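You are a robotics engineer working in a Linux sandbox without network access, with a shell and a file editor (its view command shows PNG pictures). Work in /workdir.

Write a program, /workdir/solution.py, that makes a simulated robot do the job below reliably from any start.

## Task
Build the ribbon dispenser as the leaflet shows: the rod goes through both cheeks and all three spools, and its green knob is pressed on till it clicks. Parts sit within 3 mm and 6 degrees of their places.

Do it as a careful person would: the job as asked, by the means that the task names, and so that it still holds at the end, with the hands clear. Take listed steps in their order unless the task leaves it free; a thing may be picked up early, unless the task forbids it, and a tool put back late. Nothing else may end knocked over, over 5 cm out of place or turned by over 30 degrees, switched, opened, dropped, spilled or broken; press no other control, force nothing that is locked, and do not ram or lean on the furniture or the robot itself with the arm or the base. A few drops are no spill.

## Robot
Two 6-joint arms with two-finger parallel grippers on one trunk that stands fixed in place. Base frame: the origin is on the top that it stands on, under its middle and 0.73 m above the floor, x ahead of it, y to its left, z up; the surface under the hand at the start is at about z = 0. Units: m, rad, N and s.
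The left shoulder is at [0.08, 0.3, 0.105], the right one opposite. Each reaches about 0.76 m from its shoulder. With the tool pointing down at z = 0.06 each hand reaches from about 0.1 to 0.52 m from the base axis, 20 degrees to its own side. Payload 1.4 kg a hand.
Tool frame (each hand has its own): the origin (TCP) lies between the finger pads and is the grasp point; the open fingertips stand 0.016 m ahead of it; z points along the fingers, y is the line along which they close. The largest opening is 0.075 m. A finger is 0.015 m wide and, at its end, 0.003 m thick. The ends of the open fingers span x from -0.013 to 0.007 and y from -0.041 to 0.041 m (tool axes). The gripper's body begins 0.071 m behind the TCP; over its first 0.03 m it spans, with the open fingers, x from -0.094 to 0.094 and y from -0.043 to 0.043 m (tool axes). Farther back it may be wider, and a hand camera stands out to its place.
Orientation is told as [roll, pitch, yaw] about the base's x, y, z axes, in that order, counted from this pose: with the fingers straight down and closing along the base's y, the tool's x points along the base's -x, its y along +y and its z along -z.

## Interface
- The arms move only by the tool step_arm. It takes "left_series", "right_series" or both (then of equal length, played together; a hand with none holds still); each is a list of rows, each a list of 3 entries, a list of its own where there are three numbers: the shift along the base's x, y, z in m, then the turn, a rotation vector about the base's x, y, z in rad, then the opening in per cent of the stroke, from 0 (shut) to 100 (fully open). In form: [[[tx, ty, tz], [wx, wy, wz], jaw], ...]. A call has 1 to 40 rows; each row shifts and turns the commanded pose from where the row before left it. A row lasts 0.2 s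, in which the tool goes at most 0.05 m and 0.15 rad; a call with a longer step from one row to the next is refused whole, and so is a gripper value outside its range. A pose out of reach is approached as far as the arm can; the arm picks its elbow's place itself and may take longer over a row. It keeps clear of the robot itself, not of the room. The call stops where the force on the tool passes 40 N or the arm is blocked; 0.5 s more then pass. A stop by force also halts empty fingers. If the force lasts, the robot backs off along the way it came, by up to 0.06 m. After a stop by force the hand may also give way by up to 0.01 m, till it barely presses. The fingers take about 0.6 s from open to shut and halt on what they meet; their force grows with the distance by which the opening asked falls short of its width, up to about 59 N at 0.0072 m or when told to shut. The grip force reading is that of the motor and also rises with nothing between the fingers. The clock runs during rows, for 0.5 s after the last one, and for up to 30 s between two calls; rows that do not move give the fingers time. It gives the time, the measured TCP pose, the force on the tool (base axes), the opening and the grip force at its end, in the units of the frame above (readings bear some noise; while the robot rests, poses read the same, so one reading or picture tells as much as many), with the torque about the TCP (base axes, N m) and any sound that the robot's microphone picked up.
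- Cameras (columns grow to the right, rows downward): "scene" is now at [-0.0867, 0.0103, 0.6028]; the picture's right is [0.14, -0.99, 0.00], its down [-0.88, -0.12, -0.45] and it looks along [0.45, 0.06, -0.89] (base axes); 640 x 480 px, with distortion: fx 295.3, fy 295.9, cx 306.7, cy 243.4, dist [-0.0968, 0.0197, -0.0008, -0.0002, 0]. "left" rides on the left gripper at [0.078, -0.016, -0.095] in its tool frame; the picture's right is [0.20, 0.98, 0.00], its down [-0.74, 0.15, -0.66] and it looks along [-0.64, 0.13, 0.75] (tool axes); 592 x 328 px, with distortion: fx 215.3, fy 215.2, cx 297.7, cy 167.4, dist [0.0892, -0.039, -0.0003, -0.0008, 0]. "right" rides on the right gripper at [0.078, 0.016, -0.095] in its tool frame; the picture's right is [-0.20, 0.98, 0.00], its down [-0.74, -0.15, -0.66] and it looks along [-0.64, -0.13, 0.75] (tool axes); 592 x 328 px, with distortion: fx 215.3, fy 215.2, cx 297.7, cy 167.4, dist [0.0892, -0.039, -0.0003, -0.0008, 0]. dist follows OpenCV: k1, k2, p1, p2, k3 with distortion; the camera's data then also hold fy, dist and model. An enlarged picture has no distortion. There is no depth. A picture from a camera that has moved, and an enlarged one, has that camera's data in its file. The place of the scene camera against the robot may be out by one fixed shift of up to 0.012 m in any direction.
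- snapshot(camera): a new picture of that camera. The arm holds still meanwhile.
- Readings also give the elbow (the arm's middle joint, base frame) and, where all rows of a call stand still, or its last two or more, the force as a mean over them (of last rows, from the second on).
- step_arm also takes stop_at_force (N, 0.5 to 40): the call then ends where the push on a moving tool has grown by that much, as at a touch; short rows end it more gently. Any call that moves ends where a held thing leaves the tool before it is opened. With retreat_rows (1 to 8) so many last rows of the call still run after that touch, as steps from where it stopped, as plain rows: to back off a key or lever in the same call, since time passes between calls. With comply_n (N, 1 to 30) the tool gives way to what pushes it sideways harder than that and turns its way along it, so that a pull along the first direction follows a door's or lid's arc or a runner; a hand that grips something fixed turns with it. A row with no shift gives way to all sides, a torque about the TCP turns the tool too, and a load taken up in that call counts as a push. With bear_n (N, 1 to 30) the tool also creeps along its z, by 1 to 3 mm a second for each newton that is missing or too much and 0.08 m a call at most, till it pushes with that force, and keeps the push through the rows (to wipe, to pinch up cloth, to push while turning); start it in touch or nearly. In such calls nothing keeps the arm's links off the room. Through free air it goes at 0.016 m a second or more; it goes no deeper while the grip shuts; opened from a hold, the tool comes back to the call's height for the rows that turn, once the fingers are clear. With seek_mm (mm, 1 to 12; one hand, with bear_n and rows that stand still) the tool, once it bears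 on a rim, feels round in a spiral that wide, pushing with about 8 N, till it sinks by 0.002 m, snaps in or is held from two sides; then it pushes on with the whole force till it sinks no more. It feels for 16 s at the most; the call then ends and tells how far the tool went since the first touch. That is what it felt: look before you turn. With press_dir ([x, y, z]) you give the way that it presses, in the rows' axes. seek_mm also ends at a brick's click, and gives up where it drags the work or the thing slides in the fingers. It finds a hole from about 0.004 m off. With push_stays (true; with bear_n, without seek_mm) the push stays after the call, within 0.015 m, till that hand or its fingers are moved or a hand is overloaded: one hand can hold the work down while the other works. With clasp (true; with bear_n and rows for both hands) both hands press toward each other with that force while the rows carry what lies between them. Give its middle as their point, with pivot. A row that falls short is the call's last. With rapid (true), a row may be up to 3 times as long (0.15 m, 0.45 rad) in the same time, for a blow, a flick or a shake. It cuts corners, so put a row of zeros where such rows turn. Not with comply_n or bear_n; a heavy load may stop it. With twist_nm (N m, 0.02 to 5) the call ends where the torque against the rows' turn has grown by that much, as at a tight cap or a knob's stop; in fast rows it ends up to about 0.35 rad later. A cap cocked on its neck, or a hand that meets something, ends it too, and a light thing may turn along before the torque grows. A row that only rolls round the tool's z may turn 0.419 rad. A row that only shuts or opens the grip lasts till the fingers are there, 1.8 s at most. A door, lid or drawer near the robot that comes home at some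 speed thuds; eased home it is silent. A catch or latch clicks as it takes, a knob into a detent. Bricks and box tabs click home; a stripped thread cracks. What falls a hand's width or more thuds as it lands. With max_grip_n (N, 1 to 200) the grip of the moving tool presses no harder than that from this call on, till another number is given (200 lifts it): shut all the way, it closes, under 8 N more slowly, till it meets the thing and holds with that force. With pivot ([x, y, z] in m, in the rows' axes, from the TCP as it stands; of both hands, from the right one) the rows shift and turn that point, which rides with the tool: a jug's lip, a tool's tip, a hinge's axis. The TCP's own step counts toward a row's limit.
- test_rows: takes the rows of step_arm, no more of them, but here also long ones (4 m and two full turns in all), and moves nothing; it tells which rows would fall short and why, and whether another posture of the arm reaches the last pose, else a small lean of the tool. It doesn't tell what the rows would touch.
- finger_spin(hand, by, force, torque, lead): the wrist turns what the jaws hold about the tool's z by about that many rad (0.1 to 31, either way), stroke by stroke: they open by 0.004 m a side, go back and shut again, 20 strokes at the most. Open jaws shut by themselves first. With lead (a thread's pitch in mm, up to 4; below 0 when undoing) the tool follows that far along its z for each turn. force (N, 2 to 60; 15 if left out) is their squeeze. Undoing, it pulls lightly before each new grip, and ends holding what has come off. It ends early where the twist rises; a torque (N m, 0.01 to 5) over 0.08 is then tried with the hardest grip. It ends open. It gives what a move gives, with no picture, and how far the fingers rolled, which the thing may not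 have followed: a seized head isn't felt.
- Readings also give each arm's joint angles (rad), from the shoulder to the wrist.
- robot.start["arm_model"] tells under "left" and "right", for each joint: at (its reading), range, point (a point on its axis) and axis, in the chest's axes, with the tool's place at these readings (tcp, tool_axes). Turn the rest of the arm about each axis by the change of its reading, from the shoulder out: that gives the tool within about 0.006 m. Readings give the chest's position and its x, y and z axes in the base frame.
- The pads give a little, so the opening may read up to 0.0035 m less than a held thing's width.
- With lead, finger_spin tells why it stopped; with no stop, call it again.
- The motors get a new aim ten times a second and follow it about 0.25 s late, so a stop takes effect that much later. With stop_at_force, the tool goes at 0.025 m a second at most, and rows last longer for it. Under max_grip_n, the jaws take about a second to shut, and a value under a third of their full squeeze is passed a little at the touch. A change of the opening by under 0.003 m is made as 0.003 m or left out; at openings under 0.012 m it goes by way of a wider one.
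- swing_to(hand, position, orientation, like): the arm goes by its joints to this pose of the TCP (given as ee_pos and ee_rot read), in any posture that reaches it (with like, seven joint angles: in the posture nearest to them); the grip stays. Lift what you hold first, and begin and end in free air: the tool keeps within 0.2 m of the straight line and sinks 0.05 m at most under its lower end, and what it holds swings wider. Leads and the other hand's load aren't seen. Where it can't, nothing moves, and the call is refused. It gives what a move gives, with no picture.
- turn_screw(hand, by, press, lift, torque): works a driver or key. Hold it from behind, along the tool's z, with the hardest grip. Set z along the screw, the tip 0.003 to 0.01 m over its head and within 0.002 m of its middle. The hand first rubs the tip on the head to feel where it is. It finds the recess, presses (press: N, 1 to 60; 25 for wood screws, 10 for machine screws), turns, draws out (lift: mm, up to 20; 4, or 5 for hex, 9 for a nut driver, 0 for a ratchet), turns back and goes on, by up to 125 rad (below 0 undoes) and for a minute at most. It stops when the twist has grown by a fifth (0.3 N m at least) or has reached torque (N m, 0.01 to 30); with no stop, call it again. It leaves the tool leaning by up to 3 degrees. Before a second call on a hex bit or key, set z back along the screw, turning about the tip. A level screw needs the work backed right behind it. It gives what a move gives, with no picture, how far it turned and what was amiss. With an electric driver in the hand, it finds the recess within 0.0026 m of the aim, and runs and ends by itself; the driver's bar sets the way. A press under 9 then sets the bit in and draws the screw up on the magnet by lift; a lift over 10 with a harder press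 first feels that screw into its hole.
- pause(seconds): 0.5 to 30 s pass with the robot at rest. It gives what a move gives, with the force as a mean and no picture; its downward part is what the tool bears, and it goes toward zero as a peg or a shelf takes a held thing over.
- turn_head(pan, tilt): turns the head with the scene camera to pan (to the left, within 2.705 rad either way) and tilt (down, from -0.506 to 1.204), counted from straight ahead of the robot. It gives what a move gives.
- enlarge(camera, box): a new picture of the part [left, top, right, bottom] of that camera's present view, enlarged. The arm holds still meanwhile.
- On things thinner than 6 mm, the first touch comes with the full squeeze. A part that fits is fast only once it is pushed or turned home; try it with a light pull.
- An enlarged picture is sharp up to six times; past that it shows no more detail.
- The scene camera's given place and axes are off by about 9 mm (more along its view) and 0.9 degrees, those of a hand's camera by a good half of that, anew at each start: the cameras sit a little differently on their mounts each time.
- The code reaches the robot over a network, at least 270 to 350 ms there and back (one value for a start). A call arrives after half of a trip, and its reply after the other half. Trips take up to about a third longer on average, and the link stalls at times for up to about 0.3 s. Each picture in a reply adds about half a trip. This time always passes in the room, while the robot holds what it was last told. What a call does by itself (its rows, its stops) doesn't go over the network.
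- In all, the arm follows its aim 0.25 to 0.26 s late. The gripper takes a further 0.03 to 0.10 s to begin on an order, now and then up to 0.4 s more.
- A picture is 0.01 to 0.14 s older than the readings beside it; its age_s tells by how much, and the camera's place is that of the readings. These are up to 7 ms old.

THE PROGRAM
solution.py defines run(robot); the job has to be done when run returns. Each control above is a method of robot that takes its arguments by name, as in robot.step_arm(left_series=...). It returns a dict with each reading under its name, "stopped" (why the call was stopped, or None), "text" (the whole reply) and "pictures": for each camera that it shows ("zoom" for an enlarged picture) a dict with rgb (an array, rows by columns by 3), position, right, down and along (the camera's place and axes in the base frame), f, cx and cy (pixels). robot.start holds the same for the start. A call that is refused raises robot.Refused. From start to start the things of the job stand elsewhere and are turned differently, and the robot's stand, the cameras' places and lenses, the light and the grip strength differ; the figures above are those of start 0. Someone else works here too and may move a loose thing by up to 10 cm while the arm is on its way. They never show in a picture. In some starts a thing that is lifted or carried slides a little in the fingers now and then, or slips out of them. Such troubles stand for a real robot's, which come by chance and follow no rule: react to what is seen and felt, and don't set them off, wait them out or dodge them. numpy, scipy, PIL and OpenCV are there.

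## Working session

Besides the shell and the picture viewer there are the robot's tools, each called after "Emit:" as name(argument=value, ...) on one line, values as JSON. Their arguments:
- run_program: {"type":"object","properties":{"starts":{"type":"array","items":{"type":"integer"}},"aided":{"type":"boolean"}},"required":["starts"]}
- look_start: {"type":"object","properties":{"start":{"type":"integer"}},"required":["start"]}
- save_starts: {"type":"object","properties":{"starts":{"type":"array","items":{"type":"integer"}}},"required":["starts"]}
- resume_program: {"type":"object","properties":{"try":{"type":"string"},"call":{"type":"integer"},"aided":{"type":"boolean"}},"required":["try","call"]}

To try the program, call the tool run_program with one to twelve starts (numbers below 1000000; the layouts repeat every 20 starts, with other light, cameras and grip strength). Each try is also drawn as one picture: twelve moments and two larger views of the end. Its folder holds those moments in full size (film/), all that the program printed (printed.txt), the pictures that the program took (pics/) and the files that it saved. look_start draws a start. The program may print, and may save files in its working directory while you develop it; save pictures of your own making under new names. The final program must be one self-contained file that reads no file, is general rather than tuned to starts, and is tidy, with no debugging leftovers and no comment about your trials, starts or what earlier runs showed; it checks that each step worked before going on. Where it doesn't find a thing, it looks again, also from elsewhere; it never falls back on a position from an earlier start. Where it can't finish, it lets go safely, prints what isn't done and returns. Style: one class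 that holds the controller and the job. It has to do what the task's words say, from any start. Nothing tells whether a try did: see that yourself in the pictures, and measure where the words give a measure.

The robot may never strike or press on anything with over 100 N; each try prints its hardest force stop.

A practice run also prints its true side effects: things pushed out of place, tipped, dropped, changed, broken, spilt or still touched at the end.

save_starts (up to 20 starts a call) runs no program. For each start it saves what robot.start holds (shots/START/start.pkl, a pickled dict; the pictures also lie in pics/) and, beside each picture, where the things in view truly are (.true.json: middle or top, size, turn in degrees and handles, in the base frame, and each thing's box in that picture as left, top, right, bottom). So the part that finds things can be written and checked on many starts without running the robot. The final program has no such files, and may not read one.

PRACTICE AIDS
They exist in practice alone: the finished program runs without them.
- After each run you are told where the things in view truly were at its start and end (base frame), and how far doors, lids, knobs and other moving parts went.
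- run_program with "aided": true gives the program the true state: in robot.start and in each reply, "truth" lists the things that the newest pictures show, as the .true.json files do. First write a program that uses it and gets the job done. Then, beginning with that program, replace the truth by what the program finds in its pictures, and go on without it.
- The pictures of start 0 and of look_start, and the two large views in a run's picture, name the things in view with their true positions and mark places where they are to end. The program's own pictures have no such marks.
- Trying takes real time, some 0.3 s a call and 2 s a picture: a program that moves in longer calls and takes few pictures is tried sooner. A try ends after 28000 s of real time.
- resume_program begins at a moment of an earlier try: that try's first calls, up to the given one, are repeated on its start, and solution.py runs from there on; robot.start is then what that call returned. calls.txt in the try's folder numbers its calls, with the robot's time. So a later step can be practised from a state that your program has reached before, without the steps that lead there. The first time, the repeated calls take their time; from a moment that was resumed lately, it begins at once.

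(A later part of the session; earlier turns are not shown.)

```bash
cd /workdir && ls -la . src dev runs shots | head -100 && cat src/a_geometry.py
```

```text
.:
total 40
drwxr-xr-x  9 agent agent 4096 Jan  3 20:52 .
drwxr-xr-x 22 root  root  4096 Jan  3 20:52 ..
drwxr-xr-x  3 agent agent 4096 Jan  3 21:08 dev
drwxr-xr-x  2 agent agent 4096 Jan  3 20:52 my
drwxr-xr-x  2 agent agent 4096 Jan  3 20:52 pics
drwxr-xr-x  7 agent agent 4096 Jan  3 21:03 runs
drwxr-xr-x 22 agent agent 4096 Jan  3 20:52 shots
-rw-r--r--  1 agent agent  658 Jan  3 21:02 solution.py
drwxr-xr-x  2 agent agent 4096 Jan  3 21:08 src
drwxr-xr-x  3 agent agent 4096 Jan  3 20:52 start0

dev:
total 60
drwxr-xr-x 3 agent agent 4096 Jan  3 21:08 .
drwxr-xr-x 9 agent agent 4096 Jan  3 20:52 ..
drwxr-xr-x 2 agent agent 4096 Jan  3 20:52 __pycache__
-rw-r--r-- 1 agent agent 2672 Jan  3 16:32 ctl.py
-rw-r--r-- 1 agent agent 2180 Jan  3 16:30 kin.py
-rw-r--r-- 1 agent agent  855 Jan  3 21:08 lib.py
-rw-r--r-- 1 agent agent  902 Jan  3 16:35 mont.py
-rw-r--r-- 1 agent agent 3896 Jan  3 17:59 pfit.py
-rw-r--r-- 1 agent agent 2928 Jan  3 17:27 pmodels.py
-rw-r--r-- 1 agent agent  610 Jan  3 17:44 t1.py
-rw-r--r-- 1 agent agent  964 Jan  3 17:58 t2.py
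-rw-r--r-- 1 agent agent 1552 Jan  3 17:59 t3.py
-rw-r--r-- 1 agent agent 1681 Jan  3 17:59 t4.py
-rw-r--r-- 1 agent agent 1994 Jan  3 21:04 t5.py
-rw-r--r-- 1 agent agent 1318 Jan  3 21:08 t6.py

runs:
total 28
drwxr-xr-x 7 agent agent 4096 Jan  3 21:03 .
drwxr-xr-x 9 agent agent 4096 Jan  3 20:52 ..
drwxr-xr-x 2 agent agent 4096 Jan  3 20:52 002_start2
drwxr-xr-x 2 agent agent 4096 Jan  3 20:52 003_start2
drwxr-xr-x 2 agent agent 4096 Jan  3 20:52 004_start3
drwxr-xr-x 2 agent agent 4096 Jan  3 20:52 005_start4
drwxr-xr-x 4 agent agent 4096 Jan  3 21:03 006_start14

shots:
total 88
drwxr-xr-x 22 agent agent 4096 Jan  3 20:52 .
drwxr-xr-x  9 agent agent 4096 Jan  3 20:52 ..
drwxr-xr-x  3 agent agent 4096 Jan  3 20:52 0
drwxr-xr-x  3 agent agent 4096 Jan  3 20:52 1
drwxr-xr-x  3 agent agent 4096 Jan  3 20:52 10
drwxr-xr-x  3 agent agent 4096 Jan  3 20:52 11
drwxr-xr-x  3 agent agent 4096 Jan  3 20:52 12
drwxr-xr-x  3 agent agent 4096 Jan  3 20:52 13
drwxr-xr-x  3 agent agent 4096 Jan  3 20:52 14
drwxr-xr-x  3 agent agent 4096 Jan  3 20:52 15
drwxr-xr-x  3 agent agent 4096 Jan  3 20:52 16
drwxr-xr-x  3 agent agent 4096 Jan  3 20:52 17
drwxr-xr-x  3 agent agent 4096 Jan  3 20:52 18
drwxr-xr-x  3 agent agent 4096 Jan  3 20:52 19
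drwxr-xr-x  3 agent agent 4096 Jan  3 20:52 2
drwxr-xr-x  3 agent agent 4096 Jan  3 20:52 3
drwxr-xr-x  3 agent agent 4096 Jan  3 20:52 4
drwxr-xr-x  3 agent agent 4096 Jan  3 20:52 5
drwxr-xr-x  3 agent agent 4096 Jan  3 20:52 6
drwxr-xr-x  3 agent agent 4096 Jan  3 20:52 7
drwxr-xr-x  3 agent agent 4096 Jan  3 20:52 8
drwxr-xr-x  3 agent agent 4096 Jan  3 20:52 9

src:
total 44
drwxr-xr-x 2 agent agent  4096 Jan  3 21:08 .
drwxr-xr-x 9 agent agent  4096 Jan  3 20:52 ..
-rw-r--r-- 1 agent agent  4279 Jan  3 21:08 a_geometry.py
-rw-r--r-- 1 agent agent  4291 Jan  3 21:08 b_shapes.py
-rw-r--r-- 1 agent agent 13784 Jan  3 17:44 c_vision.py
-rw-r--r-- 1 agent agent  2597 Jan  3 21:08 d_find.py
from types import SimpleNamespace

import cv2
import numpy as np
from scipy.spatial import ConvexHull
from scipy.spatial.transform import Rotation

MM = 1e-3
DEG = np.pi / 180
X, Y, Z = np.eye(3)
DOWN = np.diag([-1.0, 1.0, -1.0])


# ---------------------------------------------------------------- poses

def rot(vector):
    return Rotation.from_rotvec(vector).as_matrix()


def rotvec(matrix):
    return Rotation.from_matrix(matrix).as_rotvec()


def frame(position=(0, 0, 0), axes=None):
    pose = np.eye(4)
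    pose[:3, 3] = position
    if axes is not None:
        pose[:3, :3] = axes
    return pose


def inverse(pose):
    return frame(-pose[:3, :3].T @ pose[:3, 3], pose[:3, :3].T)


def apply(pose, points):
    return np.asarray(points, float) @ pose[:3, :3].T + pose[:3, 3]


def nudge(pose, twist):
    """Shifts a pose and turns it about its own origin, both in the world's axes."""
    return frame(pose[:3, 3] + twist[:3], rot(twist[3:]) @ pose[:3, :3])


def twist_to(pose, goal):
    return np.r_[goal[:3, 3] - pose[:3, 3], rotvec(goal[:3, :3] @ pose[:3, :3].T)]


def unit(vector):
    return vector / np.maximum(np.linalg.norm(vector, axis=-1, keepdims=True), 1e-12)


def wrap(angle, period=2 * np.pi):
    return (angle + period / 2) % period - period / 2


def heading(vector):
    return np.arctan2(vector[1], vector[0])


def turn_between(a, b):
    """The smallest turn that takes direction a to direction b."""
    axis = np.cross(a, b)
    return rot(unit(axis) * np.arctan2(np.linalg.norm(axis), a @ b))


# ---------------------------------------------------------------- shapes
# A shape is a few convex solids and points along the edges that a camera may see. Sizes are in mm.

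def edge_points(a, b, spacing=2.0):
    count = max(1, int(round(np.linalg.norm(b - a) / spacing)))
    share = (np.arange(count) + 0.5) / count
    return np.c_[(a + share[:, None] * (b - a)) * MM, np.tile(unit(b - a), (count, 1))]


def solid(corners, colour):
    """A convex solid. Its gentle edges keep both face normals, since they show only in outline."""
    hull = ConvexHull(np.array(corners, float))
    edges = []
    for face, others in enumerate(hull.neighbors):
        for k, other in enumerate(others):
            near, far = hull.equations[[face, other], :3]
            if other < face or near @ far > 0.99999:
                continue
            points = edge_points(*hull.points[np.delete(hull.simplices[face], k)])
            normals = np.r_[near, far] if near @ far > np.cos(20 * DEG) else np.zeros(6)
            edges.append(np.c_[points, np.tile(normals, (len(points), 1))])
    planes = np.unique(np.round(hull.equations, 4), axis=0) * [1, 1, 1, MM]
    corners = hull.points[hull.vertices] * MM
    middle = (corners.min(0) + corners.max(0)) / 2
    body = SimpleNamespace(planes=planes, colour=colour, corners=corners, middle=middle,
                           radius=np.linalg.norm(corners - middle, axis=1).max())
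    return SimpleNamespace(solids=[body], edges=np.vstack(edges))


def drawn(points):
    """A closed line on a surface, such as the rim of a hole."""
    points = np.array(points, float)
    edges = np.vstack([edge_points(a, b) for a, b in zip(points, np.roll(points, -1, 0))])
    return SimpleNamespace(solids=[], edges=np.c_[edges, np.zeros((len(edges), 6))])


def union(*shapes):
    return SimpleNamespace(solids=[s for shape in shapes for s in shape.solids],
                           edges=np.vstack([shape.edges for shape in shapes]))


def prism(outline, axis, low, high, colour):
    return solid([np.insert(np.array(p, float), axis, w) for p in outline for w in (low, high)], colour)


def rectangle(half_x, half_y, x=0.0, y=0.0):
    return [(x + a * half_x, y + b * half_y) for a, b in ((1, 1), (-1, 1), (-1, -1), (1, -1))]


def ring(x, radius, sides=40):
    return [(x, radius * np.cos(a), radius * np.sin(a)) for a in np.arange(sides) * 2 * np.pi / sides]


def lathe(profile, colour):
    return solid([p for x, radius in profile for p in ring(x, radius)], colour)


def mirrored(outline):
    return list(outline) + [(-a, b) for a, b in outline]


def blind(shape):
    """The same shape as a mere obstacle to the view."""
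    return SimpleNamespace(solids=shape.solids, edges=shape.edges[:0])
```

```bash
cd /workdir && cat src/b_shapes.py src/c_vision.py src/d_find.py
```

```text
# Every part has its x axis along the rod, pointing from the knob's end to the black head's end.

PLATE = 18.0
HOLE = 30.6
TAB = 10.0
AXIS = (PLATE + HOLE) * MM
SLOT = 66.0 * MM
SPOOLS = {"red": (30, -34), "yellow": (24, 6), "blue": (18, 40)}     # width and middle of the bay
CHEEKS = ("cheek 1", "cheek 2")
BOARDS = {"base": (85, 40), "rod rest": (100, 45), "rack": (42, 40), "spool rest": (85, 35)}


def trough(half_length, floor, bottom, outside):
    outline = [(floor, bottom), (outside, bottom), (outside, bottom + 14), (floor + 13.8, bottom + 14)]
    return [prism([(side * y, z) for y, z in outline], 0, -half_length, half_length, "wood") for side in (1, -1)]


def slots(x, z):
    return [drawn([(*p, z) for p in rectangle(4.25, 20.3, side * x)]) for side in (1, -1)]


def base_shape():
    outline = [(a * (80 + 5 * np.cos(t)), b * (35 + 5 * np.sin(t)))
               for a in (1, -1) for b in (1, -1) for t in np.linspace(0, np.pi / 2, 7)]
    section = mirrored([(6.05, PLATE), (6.05, PLATE + 12.8), (3.05, PLATE + 16.85)])
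    dividers = [prism([(x + dx, z) for dx, z in section], 1, -20, 20, "wood") for x in (-55.5, -12.5, 24.5, 55.5)]
    return union(prism(outline, 2, PLATE - 15.7, PLATE, "wood"), *trough(61.5, 8.35, PLATE, 27.05), *dividers,
                 *slots(66.05, PLATE))


def cheek_shape():
    arc = [(23.6 * np.cos(t), 23.6 * np.sin(t)) for t in np.linspace(11.8, 168.2, 25) * DEG]
    tab = mirrored([(20, -HOLE), (20, -HOLE - TAB)])
    return union(prism(arc + mirrored([(30.5, -HOLE)]), 0, -4, 4, "wood"), prism(tab, 0, -4, 4, "wood"),
                 drawn(ring(4, 5.8, 24)), drawn(ring(-4, 5.8, 24)))


def spool_shape(colour):
    half = SPOOLS[colour][0] / 2
    parts = [lathe([(1.3 - half, 25), (half - 1.3, 25)], colour)]
    for side in (1, -1):
        for radius, proud, paint in ((27, 0, "white"), (22.8, 0.02, colour), (13, 0.04, "white")):
            parts.append(lathe([(side * (half - 1.3), radius), (side * (half + proud), radius)], paint))
        parts.append(drawn(ring(side * half, 8, 24)))
    return union(*parts)


def rod_shape():
    return union(lathe([(-87, 3.5), (-85.5, 5), (65, 5)], "wood"),
                 lathe([(65, 10), (67, 12), (83, 12), (87, 8)], "black"))


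def knob_shape():
    return union(lathe([(11, 10), (9, 12), (-7, 12), (-11, 8)], "green"), drawn(ring(11, 6.1, 24)))


def rod_rest_shape():
    blocks = [prism([(y + side * a, z) for a, z in section], 0, x - half, x + half, "wood")
              for x, y, half, section in ((-62, 26, 5, ((0, 4.5), (0, 16), (8, 24), (13, 24), (13, 4.5))),
                                          (34, 26, 5, ((0, 4.5), (0, 16), (8, 24), (13, 24), (13, 4.5))),
                                          (-70, -24, 9, ((0, 4.5), (10, 15), (15, 15), (15, 4.5))))
              for side in (1, -1)]
    return union(prism(rectangle(100, 45), 2, 0, 4.5, "wood"), *map(blind, blocks))


def hand_shape(gap):
    """Fingers, palm, wrist and camera in the tool's frame; only the fingertips' outline is for fitting."""
    sections = ((16, -2.9, 7.7, 2.0), (10, -8.8, 8.7, 2.9), (-5, -20.8, 8.4, 5.2), (-28, -36.2, 9.5, 12.3),
                (-58, -60, 10, 24.4))
    parts = [blind(prism(rectangle(47, gap / 2 / MM + 25, -37), 2, -85, -58, "black")),
             blind(prism(rectangle(30, 30, -44), 2, -200, -85, "black"))]
    for side in (1, -1):
        for pair in zip(sections, sections[1:]):
            piece = solid([(x, side * (gap / 2 / MM + y), z)
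                           for z, low, high, thick in pair for x in (low, high) for y in (0, thick)], "black")
            lengthwise = (np.abs(piece.edges[:, 5]) > 0.1) | (piece.edges[:, 2] > 15.9 * MM)
            piece.edges = piece.edges[lengthwise & (piece.edges[:, 2] > -28 * MM)]
            parts.append(piece)
    return union(*parts)


def all_shapes():
    shapes = {"base": base_shape(), "rod": rod_shape(), "knob": knob_shape(), "rod rest": rod_rest_shape(),
              "rack": union(prism(rectangle(42, 40), 2, 0, 15, "wood"), *slots(26, 15)),
              "spool rest": union(prism(rectangle(85, 35), 2, 0, 4, "wood"), *trough(85, 6.4, 4, 25))}
    shapes.update({name: cheek_shape() for name in CHEEKS})
    shapes.update({name: spool_shape(name) for name in SPOOLS})
    return shapes


# ---------------------------------------------------------------- pictures

COLOURS = ["other", "wood", "white", "black", "red", "yellow", "blue", "green", "table"]


def ramp(value, none, full):
    return np.clip((value - none) / (full - none), 0, 1)


def log_colour(rgb):
    """Log brightness, redness and blueness."""
    level = np.log(rgb.astype(np.float32) + 8)
    return np.stack([level[..., 1], level[..., 0] - level[..., 1], level[..., 2] - level[..., 1]], -1)


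def table_colour(rgb, before=None):
    """The green table's colour in this picture; all other colours are judged against it."""
    tone = log_colour(cv2.resize(rgb, None, fx=0.25, fy=0.25, interpolation=cv2.INTER_AREA)).reshape(-1, 3)
    if before is None:
        table = (tone[:, 1] < -0.05) & (tone[:, 2] < -0.03) & (tone[:, 0] > 4.2)
    else:
        table = (np.abs(tone[:, 1:] - before[1:]).max(1) < 0.09) & (tone[:, 0] > 4.0)
    if table.mean() < 0.06:
        return np.array([5.1, -0.17, -0.2]) if before is None else before
    return np.median(tone[table], 0)


def likeness(tone):
    """How well each pixel fits each of COLOURS, from 0 to 1."""
    light, red, blue = tone[..., 0], tone[..., 1], tone[..., 2]
    grey = ramp(red, -0.08, 0.02) * ramp(red, 0.45, 0.33) * ramp(blue, -0.15, -0.03) * ramp(blue, 0.5, 0.35)
    black = grey * ramp(light, -0.35, -0.65)
    return np.stack([
        1 - 0.8 * black,
        ramp(red, 0.06, 0.2) * ramp(red, 1.1, 0.85) * np.maximum(ramp(blue, 0.12, 0.0), ramp(light, 0.1, 0.3)),
        ramp(red, 0.0, 0.08) * ramp(red, 0.6, 0.4) * ramp(blue, -0.2, -0.08) * ramp(light, -1.1, -0.7),
        black,
        ramp(red, 0.55, 0.8) * ramp(blue, -0.3, -0.1),
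        ramp(red, 0.0, 0.12) * ramp(red, 0.8, 0.6) * ramp(blue, -0.2, -0.45),
        ramp(blue, 0.22, 0.42) * ramp(red, 0.35, 0.2),
        ramp(red, -0.1, -0.25) * ramp(blue, 0.25, 0.1),
        ramp(np.abs(red), 0.16, 0.08) * ramp(np.abs(blue), 0.22, 0.12) * ramp(light, -1.2, -0.8)], -1)


def camera_pose(picture):
    axes = np.array([picture["right"], picture["down"], picture["along"]]).T
    return frame(picture["position"], Rotation.from_matrix(axes).as_matrix())


def make_view(picture, table, camera):
    """A picture without lens distortion, ready for measuring; camera is the body that took it."""
    rgb = np.ascontiguousarray(picture["rgb"])
    lens = np.array([[picture["f"], 0, picture["cx"]], [0, picture.get("fy", picture["f"]), picture["cy"]], [0, 0, 1]])
    if picture.get("dist") is not None:
        rgb = cv2.undistort(rgb, lens, np.array(picture["dist"], float))
    return SimpleNamespace(rgb=rgb, table=table, camera=camera, focal=np.diag(lens)[:2].copy(), centre=lens[:2, 2],
                           size=np.array(rgb.shape[1::-1]), layers={})


def layer(view, blur):
    """Tone (3 channels) and colour likeness of the smoothed picture."""
    if blur not in view.layers:
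        smooth = cv2.GaussianBlur(view.rgb.astype(np.float32), (0, 0), blur)
        tone = (log_colour(smooth) - view.table).astype(np.float32)
        view.layers[blur] = tone, likeness(tone).astype(np.float32)
    return view.layers[blur]


def project(view, points):
    local = apply(inverse(view.camera.pose), points)
    return local[..., :2] / np.maximum(local[..., 2:], 1e-3) * view.focal + view.centre


def rays(view, pixels):
    flat = (np.asarray(pixels, float) - view.centre) / view.focal
    return unit(np.concatenate([flat, np.ones(flat.shape[:-1] + (1,))], -1)) @ view.camera.pose[:3, :3].T


def at_height(view, pixels, height):
    ray, eye = rays(view, pixels), view.camera.pose[:3, 3]
    return eye + ray * (height - eye[2]) / np.minimum(ray[..., 2:], -1e-3)


# ---------------------------------------------------------------- fitting shapes to pictures

def body(pose, shift, turn, shape=None):
    """Something whose pose is fitted: shift and turn say how far off it may be along and about x, y and z."""
    return SimpleNamespace(pose=pose.copy(), prior=pose.copy(), shape=shape, seen=0.0, count=0, doubt=None,
                           spread=np.r_[np.broadcast_to(shift, 3), np.broadcast_to(turn, 3)] + 1e-7)


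def cast(eye, directions, things, inset=0.0):
    """Distance to the first solid along each ray, and that solid's colour."""
    distance = np.full(len(directions), np.inf)
    colour = np.zeros(len(directions), int)
    for thing in things:
        origin, local = apply(inverse(thing.pose), eye), directions @ thing.pose[:3, :3]
        for part in thing.shape.solids:
            to_middle = part.middle - origin
            near = np.flatnonzero(to_middle @ to_middle - (local @ to_middle) ** 2 < part.radius ** 2)
            if not len(near):
                continue
            rate = local[near] @ part.planes[:, :3].T
            reach = -(part.planes[:, :3] @ origin + part.planes[:, 3] + inset) / np.where(rate == 0, 1e-12, rate)
            enter = np.where(rate < 0, reach, -np.inf).max(1)
            hit = (enter < np.where(rate >= 0, reach, np.inf).min(1)) & (enter > 0) & (enter < distance[near])
            distance[near[hit]] = enter[hit]
            colour[near[hit]] = COLOURS.index(part.colour)
    return distance, colour


def visible_edges(view, thing, things, margin, most=500):
    """The edge points of a thing that show in a view, with the colours due on their two sides."""
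    edges, eye = thing.shape.edges, view.camera.pose[:3, 3]
    sight = edges[:, :3] - apply(inverse(thing.pose), eye)
    edges = edges[(sight * edges[:, 6:9]).sum(1) * (sight * edges[:, 9:]).sum(1) <= 0]
    points = apply(thing.pose, edges[:, :3])
    pixels = project(view, points)
    along = project(view, apply(thing.pose, edges[:, :3] + MM * edges[:, 3:6])) - pixels
    depth = (points - eye) @ view.camera.pose[:3, 2]
    keep = ((pixels > 3) & (pixels < view.size - 4)).all(1) & (depth > 0.02)
    keep &= np.linalg.norm(along, axis=1) * depth > 0.25 * MM * view.focal[0]
    keep = np.flatnonzero(keep)
    length = np.linalg.norm(points[keep] - eye, axis=1)
    keep = keep[cast(eye, unit(points[keep] - eye), things, 0.12 * MM)[0] > length]
    if len(keep) > most:
        keep = keep[np.linspace(0, len(keep) - 1, most).astype(int)]
    normal = unit(along[keep])[:, ::-1] * [1, -1]
    sides = [cast(eye, rays(view, pixels[keep] + sign * margin * normal), things)[1] for sign in (-1, 1)]
    return SimpleNamespace(local=edges[keep, :3], pixels=pixels[keep], normal=normal, sides=sides)


def contrast(before, after):
    step = after - before
    return np.sqrt(step[..., 0] ** 2 + 6 * step[..., 1] ** 2 + 3 * step[..., 2] ** 2)


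def edge_score(view, edges, pixels, gap):
    """How much each of several placements (pixels: placements by points by 2) looks like these edges."""
    tone, like = layer(view, gap / 2)
    inside = ((pixels > 0) & (pixels < view.size - 1)).all(-1)
    tones, fit = [], 1.0
    for sign, colour in zip((-1, 1), edges.sides):
        spot = np.clip(np.rint(pixels + sign * gap * edges.normal), 0, view.size - 1).astype(np.int32)
        index = spot[..., 1] * view.size[0] + spot[..., 0]
        tones.append(tone.reshape(-1, 3)[index])
        fit = fit * like.reshape(-1)[index * len(COLOURS) + colour]
    same = edges.sides[0] == edges.sides[1]
    if not same.all():
        change = tones[1] - tones[0]
        change[..., 0] *= np.where(same, 1.0, 0.35)
        step = contrast(0, change)
    else:
        step = contrast(*tones)
    return (inside * fit * np.minimum(step / np.where(same, 0.3, 0.7), 1) * np.where(same, 0.6, 1.0)).mean(-1)


def search(views, things, movers, spread, gaps=(8, 5, 3, 2), tries=500, pivot=None):
    """Moves the movers together, as one rigid group, to where the things' edges fit the views best."""
    random = np.random.default_rng(0)
    pivot = movers[0].pose[:3, 3].copy() if pivot is None else pivot
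    cover, best = np.diag(np.square(spread)) + 1e-14 * np.eye(6), 0.0
    for gap in gaps:
        twists = random.multivariate_normal(np.zeros(6), cover, tries)
        twists[0] = 0
        turns = rot(twists[:, 3:])
        score, total = np.zeros(tries), 0
        for view in views:
            riding = any(view.camera is mover for mover in movers)
            for thing in things:
                if not len(thing.shape.edges) or riding == any(thing is mover for mover in movers):
                    continue
                edges = visible_edges(view, thing, things, gap, 160)
                points = apply(thing.pose, edges.local) - pivot
                if len(points) < 4:
                    continue
                moved = (points - twists[:, None, :3]) @ turns if riding else \
                    points @ turns.transpose(0, 2, 1) + twists[:, None, :3]
                score += len(points) * edge_score(view, edges, project(view, moved + pivot), gap)
                total += len(points)
        if not total:
            return 0.0
        order = np.argsort(-score)
        step, best = twists[order[0]], score[order[0]] / total
        elite = twists[order[:max(8, tries // 25)]] - step
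        cover = 0.7 * elite.T @ elite / len(elite) + 0.04 * cover
        for mover in movers:
            turn = rot(step[3:])
            mover.pose = frame(turn @ (mover.pose[:3, 3] - pivot) + pivot + step[:3], turn @ mover.pose[:3, :3])
        pivot = pivot + step[:3]
    return best


def sample(image, spots):
    spots = spots.astype(np.float32)
    return cv2.remap(image, spots[..., 0], spots[..., 1], cv2.INTER_LINEAR, borderMode=cv2.BORDER_REPLICATE)


def find_edges(view, edges, reach):
    """Looks across each edge point for the real edge: its offset in pixels and how clear it is."""
    steps = np.arange(-reach - 3, reach + 3.1, 0.5)
    line = edges.pixels[:, None] + steps[:, None] * edges.normal[:, None]
    along = edges.normal[:, None, ::-1] * [1, -1]
    image = cv2.GaussianBlur(view.rgb.astype(np.float32), (0, 0), 0.6) if "fine" not in view.layers else view.layers["fine"]
    view.layers["fine"] = image
    rgb = sum(sample(image, line + shift * along) for shift in (-3, -1.5, 0, 1.5, 3)) / 5
    tone = log_colour(rgb) - view.table
    like, rows = likeness(tone), np.arange(len(rgb))
    fit = like[rows, :-12, edges.sides[0]] * like[rows, 12:, edges.sides[1]]
    level = (rgb[:, 2:-10] + rgb[:, 10:-2]) / 2 + 8
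    slope = (rgb[:, 8:-4] - rgb[:, 4:-8]) / level
    slope = np.stack([slope[..., 1], slope[..., 0] - slope[..., 1], slope[..., 2] - slope[..., 1]], -1)
    same = (edges.sides[0] == edges.sides[1])[:, None]
    strength = contrast(0, slope)
    clear = fit * ramp(strength, np.where(same, 0.025, 0.06), np.where(same, 0.14, 0.35))
    middle = strength[:, 1:-1]
    peak = (middle >= strength[:, :-2]) & (middle > strength[:, 2:])
    offsets = steps[7:-7]
    merit = peak * clear[:, 1:-1] * middle ** 0.5 * np.exp(-0.5 * (offsets / (0.6 * reach)) ** 2)
    k = merit.argmax(1)
    low, top, high = strength[rows, k], strength[rows, k + 1], strength[rows, k + 2]
    fraction = np.clip((high - low) / np.maximum(2 * (2 * top - low - high), 1e-6), -0.5, 0.5)
    return offsets[k] + 0.5 * fraction, (peak * clear[:, 1:-1])[rows, k]


def refine(views, things, reaches=(6, 4, 3, 2.5)):
    """Fits the poses of all things and cameras together to the edges in the views."""
    bodies = list({id(b): b for b in things + [view.camera for view in views]}.values())
    slot = {id(b): slice(6 * i, 6 * i + 6) for i, b in enumerate(bodies)}
    spread = np.concatenate([b.spread for b in bodies])
    for reach in reaches:
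        rows, offsets, weights, owners = [np.zeros((0, len(spread)))], [[]], [[]], []
        for v, view in enumerate(views):
            eye, axes = view.camera.pose[:3, 3], view.camera.pose[:3, :3]
            for thing in things:
                edges = visible_edges(view, thing, things, 3)
                if not len(edges.local):
                    continue
                offset, clear = find_edges(view, edges, reach)
                points = apply(thing.pose, edges.local)
                local = (points - eye) @ axes
                pull = edges.normal * view.focal / local[:, 2:]
                pull = np.c_[pull, -(pull * local[:, :2]).sum(1) / local[:, 2]] @ axes.T
                row = np.zeros((len(points), len(spread)))
                row[:, slot[id(thing)]] = np.c_[pull, np.cross(points - thing.pose[:3, 3], pull)]
                row[:, slot[id(view.camera)]] = -np.c_[pull, np.cross(points - eye, pull)]
                rows.append(row * spread)
                offsets.append(offset)
                weights.append(clear)
                owners += [(id(thing), v)] * len(points)
        rows, offsets, weights = np.vstack(rows), np.concatenate(offsets), np.concatenate(weights)
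        drift = np.concatenate([twist_to(b.prior, b.pose) for b in bodies]) / spread
        step = np.zeros(len(spread))
        for scale in np.linspace(reach / 2, max(0.7, reach / 5), 6):
            weight = 0.3 * weights / (1 + ((offsets - rows @ step) / scale) ** 2) ** 2
            firmness = rows.T @ (rows * weight[:, None]) + np.eye(len(spread))
            step = np.linalg.solve(firmness, rows.T @ (weight * offsets) - drift)
        for b in bodies:
            b.pose = nudge(b.pose, (step * spread)[slot[id(b)]])
    owners = np.array(owners, np.int64).reshape(-1, 2)
    found = ramp(weights, 0.05, 0.4) * (np.abs(offsets - rows @ step) < 1.3)
    cover = np.linalg.inv(firmness) * np.outer(spread, spread)
    for b in bodies:
        mine = owners[:, 0] == id(b)
        b.count, b.seen = found[mine].sum(), found[mine].sum() / max(mine.sum(), 1)
        b.shares = [found[mine & (owners[:, 1] == v)].sum() / max((mine & (owners[:, 1] == v)).sum(), 1) for v in range(len(views))]
        b.doubt = np.sqrt(np.diag(cover)[slot[id(b)]])


# ---------------------------------------------------------------- finding things on the table

CELL = 4 * MM
MAP_LOW, MAP_HIGH = np.array([-0.08, -0.6]), np.array([0.6, 0.56])


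def table_map(view, image, height):
    """An image of the view resampled onto a grid on the table (rows along x, columns along y)."""
    xs, ys = (np.arange(low, high, CELL) for low, high in zip(MAP_LOW, MAP_HIGH))
    grid = np.stack([*np.meshgrid(xs, ys, indexing="ij"), np.full((len(xs), len(ys)), height)], -1)
    pixels = project(view, grid).astype(np.float32)
    return cv2.remap(np.ascontiguousarray(image), pixels[..., 0], pixels[..., 1], cv2.INTER_LINEAR)


def board_guesses(view, name, count):
    """Likely poses of a wooden board: rectangles of its size that are not table, with table round them."""
    tone, like = layer(view, 0.7)
    wood, table = like[..., COLOURS.index("wood")], like[..., COLOURS.index("table")]
    if name == "base":
        wood = wood * (0.6 + 0.4 * ramp(tone[..., 1], 0.33, 0.45))
    on_it = {"rod rest": ["green"], "rack": []}.get(name, list(SPOOLS))
    filled = np.max([wood] + [like[..., COLOURS.index(colour)] for colour in on_it], 0)
    filled, table = (table_map(view, image, 0.012) for image in (filled, table))
    half = np.array(BOARDS[name]) * MM
    offsets = np.stack(np.meshgrid(*[np.arange(-33, 34) * CELL] * 2, indexing="ij"), -1)
    yaws = np.arange(0, 180, 7.5) * DEG
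    scores = []
    for yaw in yaws:
        beyond = (np.abs(offsets @ rot(Z * yaw)[:2, :2]) - half).max(-1)
        inner, rim = (mask / mask.sum() for mask in (beyond < 0, (beyond > 0.005) & (beyond < 0.02)))
        scores.append(cv2.filter2D(filled, -1, inner) ** 2 * cv2.filter2D(table, -1, rim))
    best, which = np.max(scores, 0), np.argmax(scores, 0)
    guesses = []
    for _ in range(count):
        i, j = np.unravel_index(best.argmax(), best.shape)
        if best[i, j] < 0.08:
            break
        guesses.append(frame([*(MAP_LOW + CELL * np.array([i, j])), 0], rot(Z * yaws[which[i, j]])))
        cv2.circle(best, (int(j), int(i)), 12, 0, -1)
    return guesses


def blob_guesses(view, mask, height, area):
    """Middles of the patches of a mask whose size comes nearest to that area (square metres)."""
    patches = (table_map(view, mask.astype(np.float32), height) > 0.5).astype(np.uint8)
    count, _, stats, middles = cv2.connectedComponentsWithStats(patches)
    misfit = np.abs(np.log(stats[1:, cv2.CC_STAT_AREA] * CELL ** 2 / area))
    return [np.r_[MAP_LOW + CELL * middles[1 + k, ::-1], height] for k in np.argsort(misfit) if misfit[k] < 1.8]
```

```bash
cd /workdir && cat dev/lib.py dev/kin.py dev/ctl.py dev/mont.py dev/t5.py dev/t6.py solution.py
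```

```text
import pickle,sys,time,glob,json
sys.path.insert(0,'/workdir/dev')
for f in ['src/a_geometry.py','src/c_vision.py']+(['dev/pmodels.py'] if 'pfit' in sys.modules else ['src/b_shapes.py','src/d_find.py']):
    exec(compile(open('/workdir/'+f).read(),'/workdir/'+f,'exec'))
from mont import mont
np.set_printoptions(precision=2,suppress=True,linewidth=200)
def draw(view,things,s=1):
    im=cv2.resize(view.rgb,None,fx=s,fy=s,interpolation=cv2.INTER_CUBIC)
    for t in things:
        e=visible_edges(view,t,things,3,3000)
        if not len(e.local): continue
        off,cl=find_edges(view,e,2.5)
        for p,o,c in zip(e.pixels,off,cl):
            q=((p+.5)*s-.5)*16
            cv2.circle(im,(int(q[0]),int(q[1])),14,(0,0,255) if abs(o)<1.3 and c>.2 else (255,0,255),-1,cv2.LINE_AA,4)
    return im
def yawpose(c,yaw): return frame(c,rot(Z*yaw*DEG))
import numpy as np, pickle
from scipy.spatial.transform import Rotation as Rot
DOWN=np.diag([-1.,1,-1])
def rot(v): return Rot.from_rotvec(v).as_matrix()
def logr(R): return Rot.from_matrix(R).as_rotvec()
class Arm:
    def __init__(s,m,chest=(0,0,.105)):
        k=[0,1,3,4,5,6]
        s.q0=np.array(m['at'])[k]; s.lim=np.array(m['range'])[k]
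        s.pt=np.array(m['point'])[k]+chest; s.ax=np.array(m['axis'])[k]; s.ax/=np.linalg.norm(s.ax,axis=1)[:,None]
        s.tcp=np.array(m['tcp'])+chest; s.R0=Rot.from_matrix(np.array(m['tool_axes']).T).as_matrix()
    def fk(s,q):
        R=np.eye(3); t=np.zeros(3); P=[];A=[]
        for i in range(6):
            P.append(R@s.pt[i]+t); A.append(R@s.ax[i])
            Ri=rot(s.ax[i]*(q[i]-s.q0[i]))
            t=t+R@(s.pt[i]-Ri@s.pt[i]); R=R@Ri
        p=R@s.tcp+t
        P=np.array(P);A=np.array(A)
        J=np.vstack([np.cross(A,p-P).T,A.T])
        return p,R@s.R0,J,P
    def ik(s,p,R,q=None):
        if q is None:
            q=s.q0.copy(); a=np.arctan2(p[1]-s.pt[0,1],p[0]-s.pt[0,0]); q[0]=a*s.ax[0,2]
            _,Rq,_,_=s.fk(q); q[5]+=logr(R@Rq.T)[2]*s.ax[5,2]
        for it in range(40):
            pp,RR,J,_=s.fk(q)
            e=np.r_[p-pp,logr(R@RR.T)]
            if np.abs(e).max()<1e-5: return q,(np.minimum(q-s.lim[:,0],s.lim[:,1]-q))
            d=np.linalg.solve(J.T@J+1e-5*np.eye(6),J.T@e)
            q=q+d*min(1,.4/np.abs(d).max())
        return q,-np.ones(6)
if __name__=='__main__':
    np.set_printoptions(precision=3,suppress=True,linewidth=200)
    d=pickle.load(open('/workdir/shots/2/start.pkl','rb'))
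    A=Arm(d['arm_model']['right'])
    print(A.fk(np.array([0.347, 0.131, 1.585, 1.457, 1.56, 0.349]))[:2])
    print(np.linalg.norm(np.diff(np.vstack([A.pt,A.tcp]),axis=0),axis=1))
    for tilt in (-10,0,10,20,30,45):
        print('tilt',tilt)
        for z in (.02,.05,.08,.11,.14,.17,.2,.25):
            ok=[]
            for r in np.arange(.04,.75,.01):
                q,m=A.ik(np.array([.06+r,-.3,z]),rot([0,-np.radians(tilt),0])@DOWN)
                if m.min()>0.02: ok.append(r)
            print('  z',z,(round(min(ok),2),round(max(ok),2)) if ok else None,end='')
        print()
import numpy as np, cv2, pickle, os, sys
from scipy.spatial.transform import Rotation as Rot
from kin import *
np.set_printoptions(precision=4,suppress=True,linewidth=200)
def toolR(yaw=0,tilt=0,roll=0):
    return rot([0,0,np.radians(yaw)])@rot([0,-np.radians(tilt),0])@rot([np.radians(roll),0,0])@DOWN
class Ctl:
    def __init__(s,robot):
        s.robot=robot; s.r=robot.start; s.jaw={'left':100,'right':100}; s.log=[]
        s.truth=robot.start.get('truth')
        s.scene=robot.start['pictures'].get('scene')
    def T(s,name,k=0): return [t for t in s.truth if t['name']==name][k]
    def pose(s,h): return np.array(s.r[h+'_ee_pos']),Rot.from_euler('xyz',s.r[h+'_ee_rot']).as_matrix()@DOWN
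    def step(s,**k):
        s.r=s.robot.step_arm(**k)
        if s.r['stopped']: print('STOPPED',s.r['stopped'])
        return s.r
    def move(s,h,p=None,R=None,jaw=None,v=.03,w=.12,still=0,**k):
        p0,R0=s.pose(h)
        d=np.zeros(3) if p is None else np.array(p)-p0
        a=np.zeros(3) if R is None else logr(R@R0.T)
        if jaw is not None: s.jaw[h]=jaw
        n=int(max(1,np.ceil(np.linalg.norm(d)/v),np.ceil(np.linalg.norm(a)/w)))
        rows=[[(d/n).tolist(),(a/n).tolist(),s.jaw[h]]]*n+[[[0,0,0],[0,0,0],s.jaw[h]]]*still
        for i in range(0,len(rows),40): s.step(**{h+'_series':rows[i:i+40]},**k)
        return s.r
    def rel(s,h,d,**k): return s.move(h,s.pose(h)[0]+d,**k)
    def snap(s,c,tag=''):
        r=s.robot.snapshot(camera=c); p=r['pictures'][c]
        if c=='scene': s.scene=p
        s.log.append(dict(tag=tag,cam=c,pic=p,r={k:v for k,v in s.r.items() if k not in('pictures',)},truth=r.get('truth')))
        if r.get('truth'): s.last_truth=r['truth']
        return p
    def zoom(s,c,box,tag=''):
        r=s.robot.enlarge(camera=c,box=[int(b) for b in box]); p=r['pictures']['zoom']
        s.log.append(dict(tag=tag,cam=c,zoom=1,pic=p,r={k:v for k,v in s.r.items() if k not in('pictures',)},truth=r.get('truth')))
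        if r.get('truth'): s.last_truth=r['truth']
        return p
    def zoom_at(s,c,p,X,size,tag=''):
        u,v=proj(p,X); H,W=p['rgb'].shape[:2]
        hw=p['f']*size/2/((np.array(X)-p['position'])@p['along']); hw=min(hw,W/2-1); hh=hw*H/W
        u=np.clip(u,hw,W-hw); v=np.clip(v,hh,H-hh)
        return s.zoom(c,[u-hw,v-hh,u+hw,v+hh],tag)
    def save(s): pickle.dump(s.log,open('log.pkl','wb'))
def proj(p, X):
    d=np.asarray(X)-p['position']; R=np.array([p['right'],p['down'],p['along']])
    uv,_=cv2.projectPoints((R@d).reshape(1,1,3),np.zeros(3),np.zeros(3),np.array([[p['f'],0,p['cx']],[0,p.get('fy',p['f']),p['cy']],[0,0,1]]),np.array(p.get('dist',np.zeros(5)),float))
    return uv.ravel()
import cv2,numpy as np,pickle,sys
def mont(ims,cols,out,w=None,labels=None):
    w=w or max(i.shape[1] for i in ims)
    ims=[cv2.resize(i,(w,int(round(i.shape[0]*w/i.shape[1]))),interpolation=cv2.INTER_AREA) for i in ims]
    if labels:
        for i,l in zip(ims,labels): cv2.putText(i,str(l),(4,18),0,.55,(255,0,255),2)
    rows=[]
    for k in range(0,len(ims),cols):
        r=ims[k:k+cols]; h=max(i.shape[0] for i in r)
        r=[np.pad(i,((0,h-i.shape[0]),(0,0),(0,0))) for i in r]; r+= [np.zeros_like(r[0])]*(cols-len(r))
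        rows.append(np.hstack(r))
    cv2.imwrite(out,np.vstack(rows)[:,:,::-1])
if __name__=='__main__':
    L=pickle.load(open(sys.argv[1]+'/log.pkl','rb'))
    idx=[int(a) for a in sys.argv[3].split(',')]
    mont([L[i]['pic']['rgb'] for i in idx],int(sys.argv[2]),'/workdir/my/a.png',int(sys.argv[4]) if len(sys.argv)>4 else None,[f"{i} {L[i]['tag']}" for i in idx])
from pfit import *
import lib
L=load(6)
ZS=[16,10,-5,-28,-58]
for i,(a,b,t) in enumerate([(-3.5,3.5,2),(-6.5,6,4),(-13,11,6.5),(-24,20,12),(-42,32,20)]): P.update({f'a{i}':a,f'b{i}':b,f't{i}':t})
P['in']=0
def fingers(p):
    out=[]
    for s in (1,-1):
        for i in range(4):
            sh=solid([(p[f'{k}{j}'],s*(37.5+y),ZS[j]) for j in (i,i+1) for k in 'ab' for y in (p['in'],p[f't{j}'])],'black')
            e=sh.edges; sh.edges=e[(np.abs(e[:,5])>.1)|(e[:,2]>.0159)]
            out.append(sh)
    return union(*out)
ve=lib.visible_edges
def ve2(*a):
    e=ve(*a); k=e.sides[0]!=e.sides[1]
    return SimpleNamespace(local=e.local[k],pixels=e.pixels[k],normal=e.normal[k],sides=[s[k] for s in e.sides])
import pfit as pf
lib.visible_edges=ve2; pf.visible_edges=ve2
def tool(r,h): return frame(r[h+'_ee_pos'],Rotation.from_euler('xyz',r[h+'_ee_rot']).as_matrix()@DOWN)
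G=[]
for i in [5,6,7,8,11,12,13]:
    vs,cam=group(L,[i],.002,.3*DEG); b=thing(fingers,tool(L[i]['r'],'right'),.006,2*DEG)
    search(vs,[b],[b],np.r_[[.005]*3,[1.5*DEG]*3],gaps=(12,12,8,5,3,2)); refine(vs,[b]); G.append((vs,[b]))
own=[(L,[1,2],'left'),(L,[3,4],'right')]
for i in range(20):
    d=pickle.load(open(f'/workdir/shots/{i}/start.pkl','rb'))
    for h in ('left','right'): own.append(([dict(pic=d['pictures'][h],r=d)],[0],h))
for LL,idx,h in own:
    vs,cam=group(LL,idx,.003,.3*DEG); b=thing(fingers,tool(LL[idx[0]]['r'],h))
    search(vs,[b],[cam],np.r_[[.003]*3,[.2*DEG]*3],gaps=(8,5,3,2)); refine(vs,[b]); G.append((vs,[b]))
    for v in vs: v.layers={}
names=[f'{k}{i}' for i in range(5) for k in 'abt']
pfit(G,P,names,[10,10,8,8,6,6],4)
pfit(G,P,names,[5,4,3,3,2.5],4)
E=np.array([np.r_[ts[0].pose[:3,:3].T@twist_to(vs[0].camera.prior,vs[0].camera.pose)[:3]*1e3,twist_to(vs[0].camera.prior,vs[0].camera.pose)[3:]/DEG,ts[0].seen] for vs,ts in G[7:]])
print(E[:8]); print(E[0::2].mean(0),E[1::2].mean(0),E.std(0))
mont([draw(G[g][0][-1],G[g][1],2) for g in [0,4,5,7,8,12]],3,'/workdir/my/a.png',500)
from lib import *
t=time.time(); S=all_shapes(); print(time.time()-t); t=time.time(); hand_shape(.03); print(time.time()-t)
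for i in range(20):
    d=pickle.load(open(f'/workdir/shots/{i}/start.pkl','rb')); p=d['pictures']['scene']
    TT=json.load(open(f'/workdir/shots/{i}/pics/000_scene.true.json'))['things']; T={t['name']:t for t in TT}
    ck=[t for t in TT if 'cheek' in t['name']]
    T['rack']=dict(centre=np.mean([c['centre'] for c in ck],0),yaw=ck[0]['yaw']); T['base']=T['dispenser base']; T.setdefault('spool rest',T['blue ribbon spool'])
    v=make_view(p,table_colour(p['rgb']),body(camera_pose(p),0,0))
    s=f'{i:2d}'; t=time.time()
    for n in BOARDS:
        g=board_guesses(v,n,4); e=[np.linalg.norm(x[:2,3]-T[n]['centre'][:2]) for x in g]; k=int(np.argmin(e))
        s+=f' | {n} #{k} {e[k]*1e3:3.0f}mm {wrap(heading(g[k][:3,0])/DEG-T[n]["yaw"],180 if n!="rack" else 90):4.0f}'
    for n,m,z,a in [('red','red ribbon spool',.036,.0014),('yellow','yellow ribbon spool',.036,.0012),('blue','blue ribbon spool',.036,.001),('green','end knob',.022,.0005)]:
        g=blob_guesses(v,layer(v,.7)[1][...,COLOURS.index(n)],z,a); e=[np.linalg.norm(x[:2]-T[m]['centre'][:2]) for x in g] or [9]; k=int(np.argmin(e))
        s+=f' | {n[0]} #{k}/{len(g)} {e[k]*1e3:3.0f}'
    print(s,'%.1fs'%(time.time()-t))
import sys; sys.path.insert(0,'/workdir/dev')
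from ctl import *
def run(robot):
    c=Ctl(robot)
    r=robot.turn_head(pan=0,tilt=1.05); print(list(r), list(r['pictures']))
    c.snap('scene')
    c.move('right',[.3,-.15,.12],toolR())
    c.move('left',[.3,.2,.12],toolR())
    for h in ('left','right'):
        p=c.snap(h,'own'); P,R=c.pose(h)
        c.zoom_at(h,p,P,.14,'own')
    for yaw,tilt,roll in [(0,0,0),(-50,0,0),(45,0,0),(90,0,0),(130,0,0),(0,50,0),(90,0,50),(-70,0,-50),(45,35,35)]:
        c.move('right',[.3,-.12,.12],toolR(yaw,tilt,roll))
        P,R=c.pose('right')
        c.zoom_at('scene',c.scene,P-R[:,2]*.03,.22,'finger')
    c.save()
```

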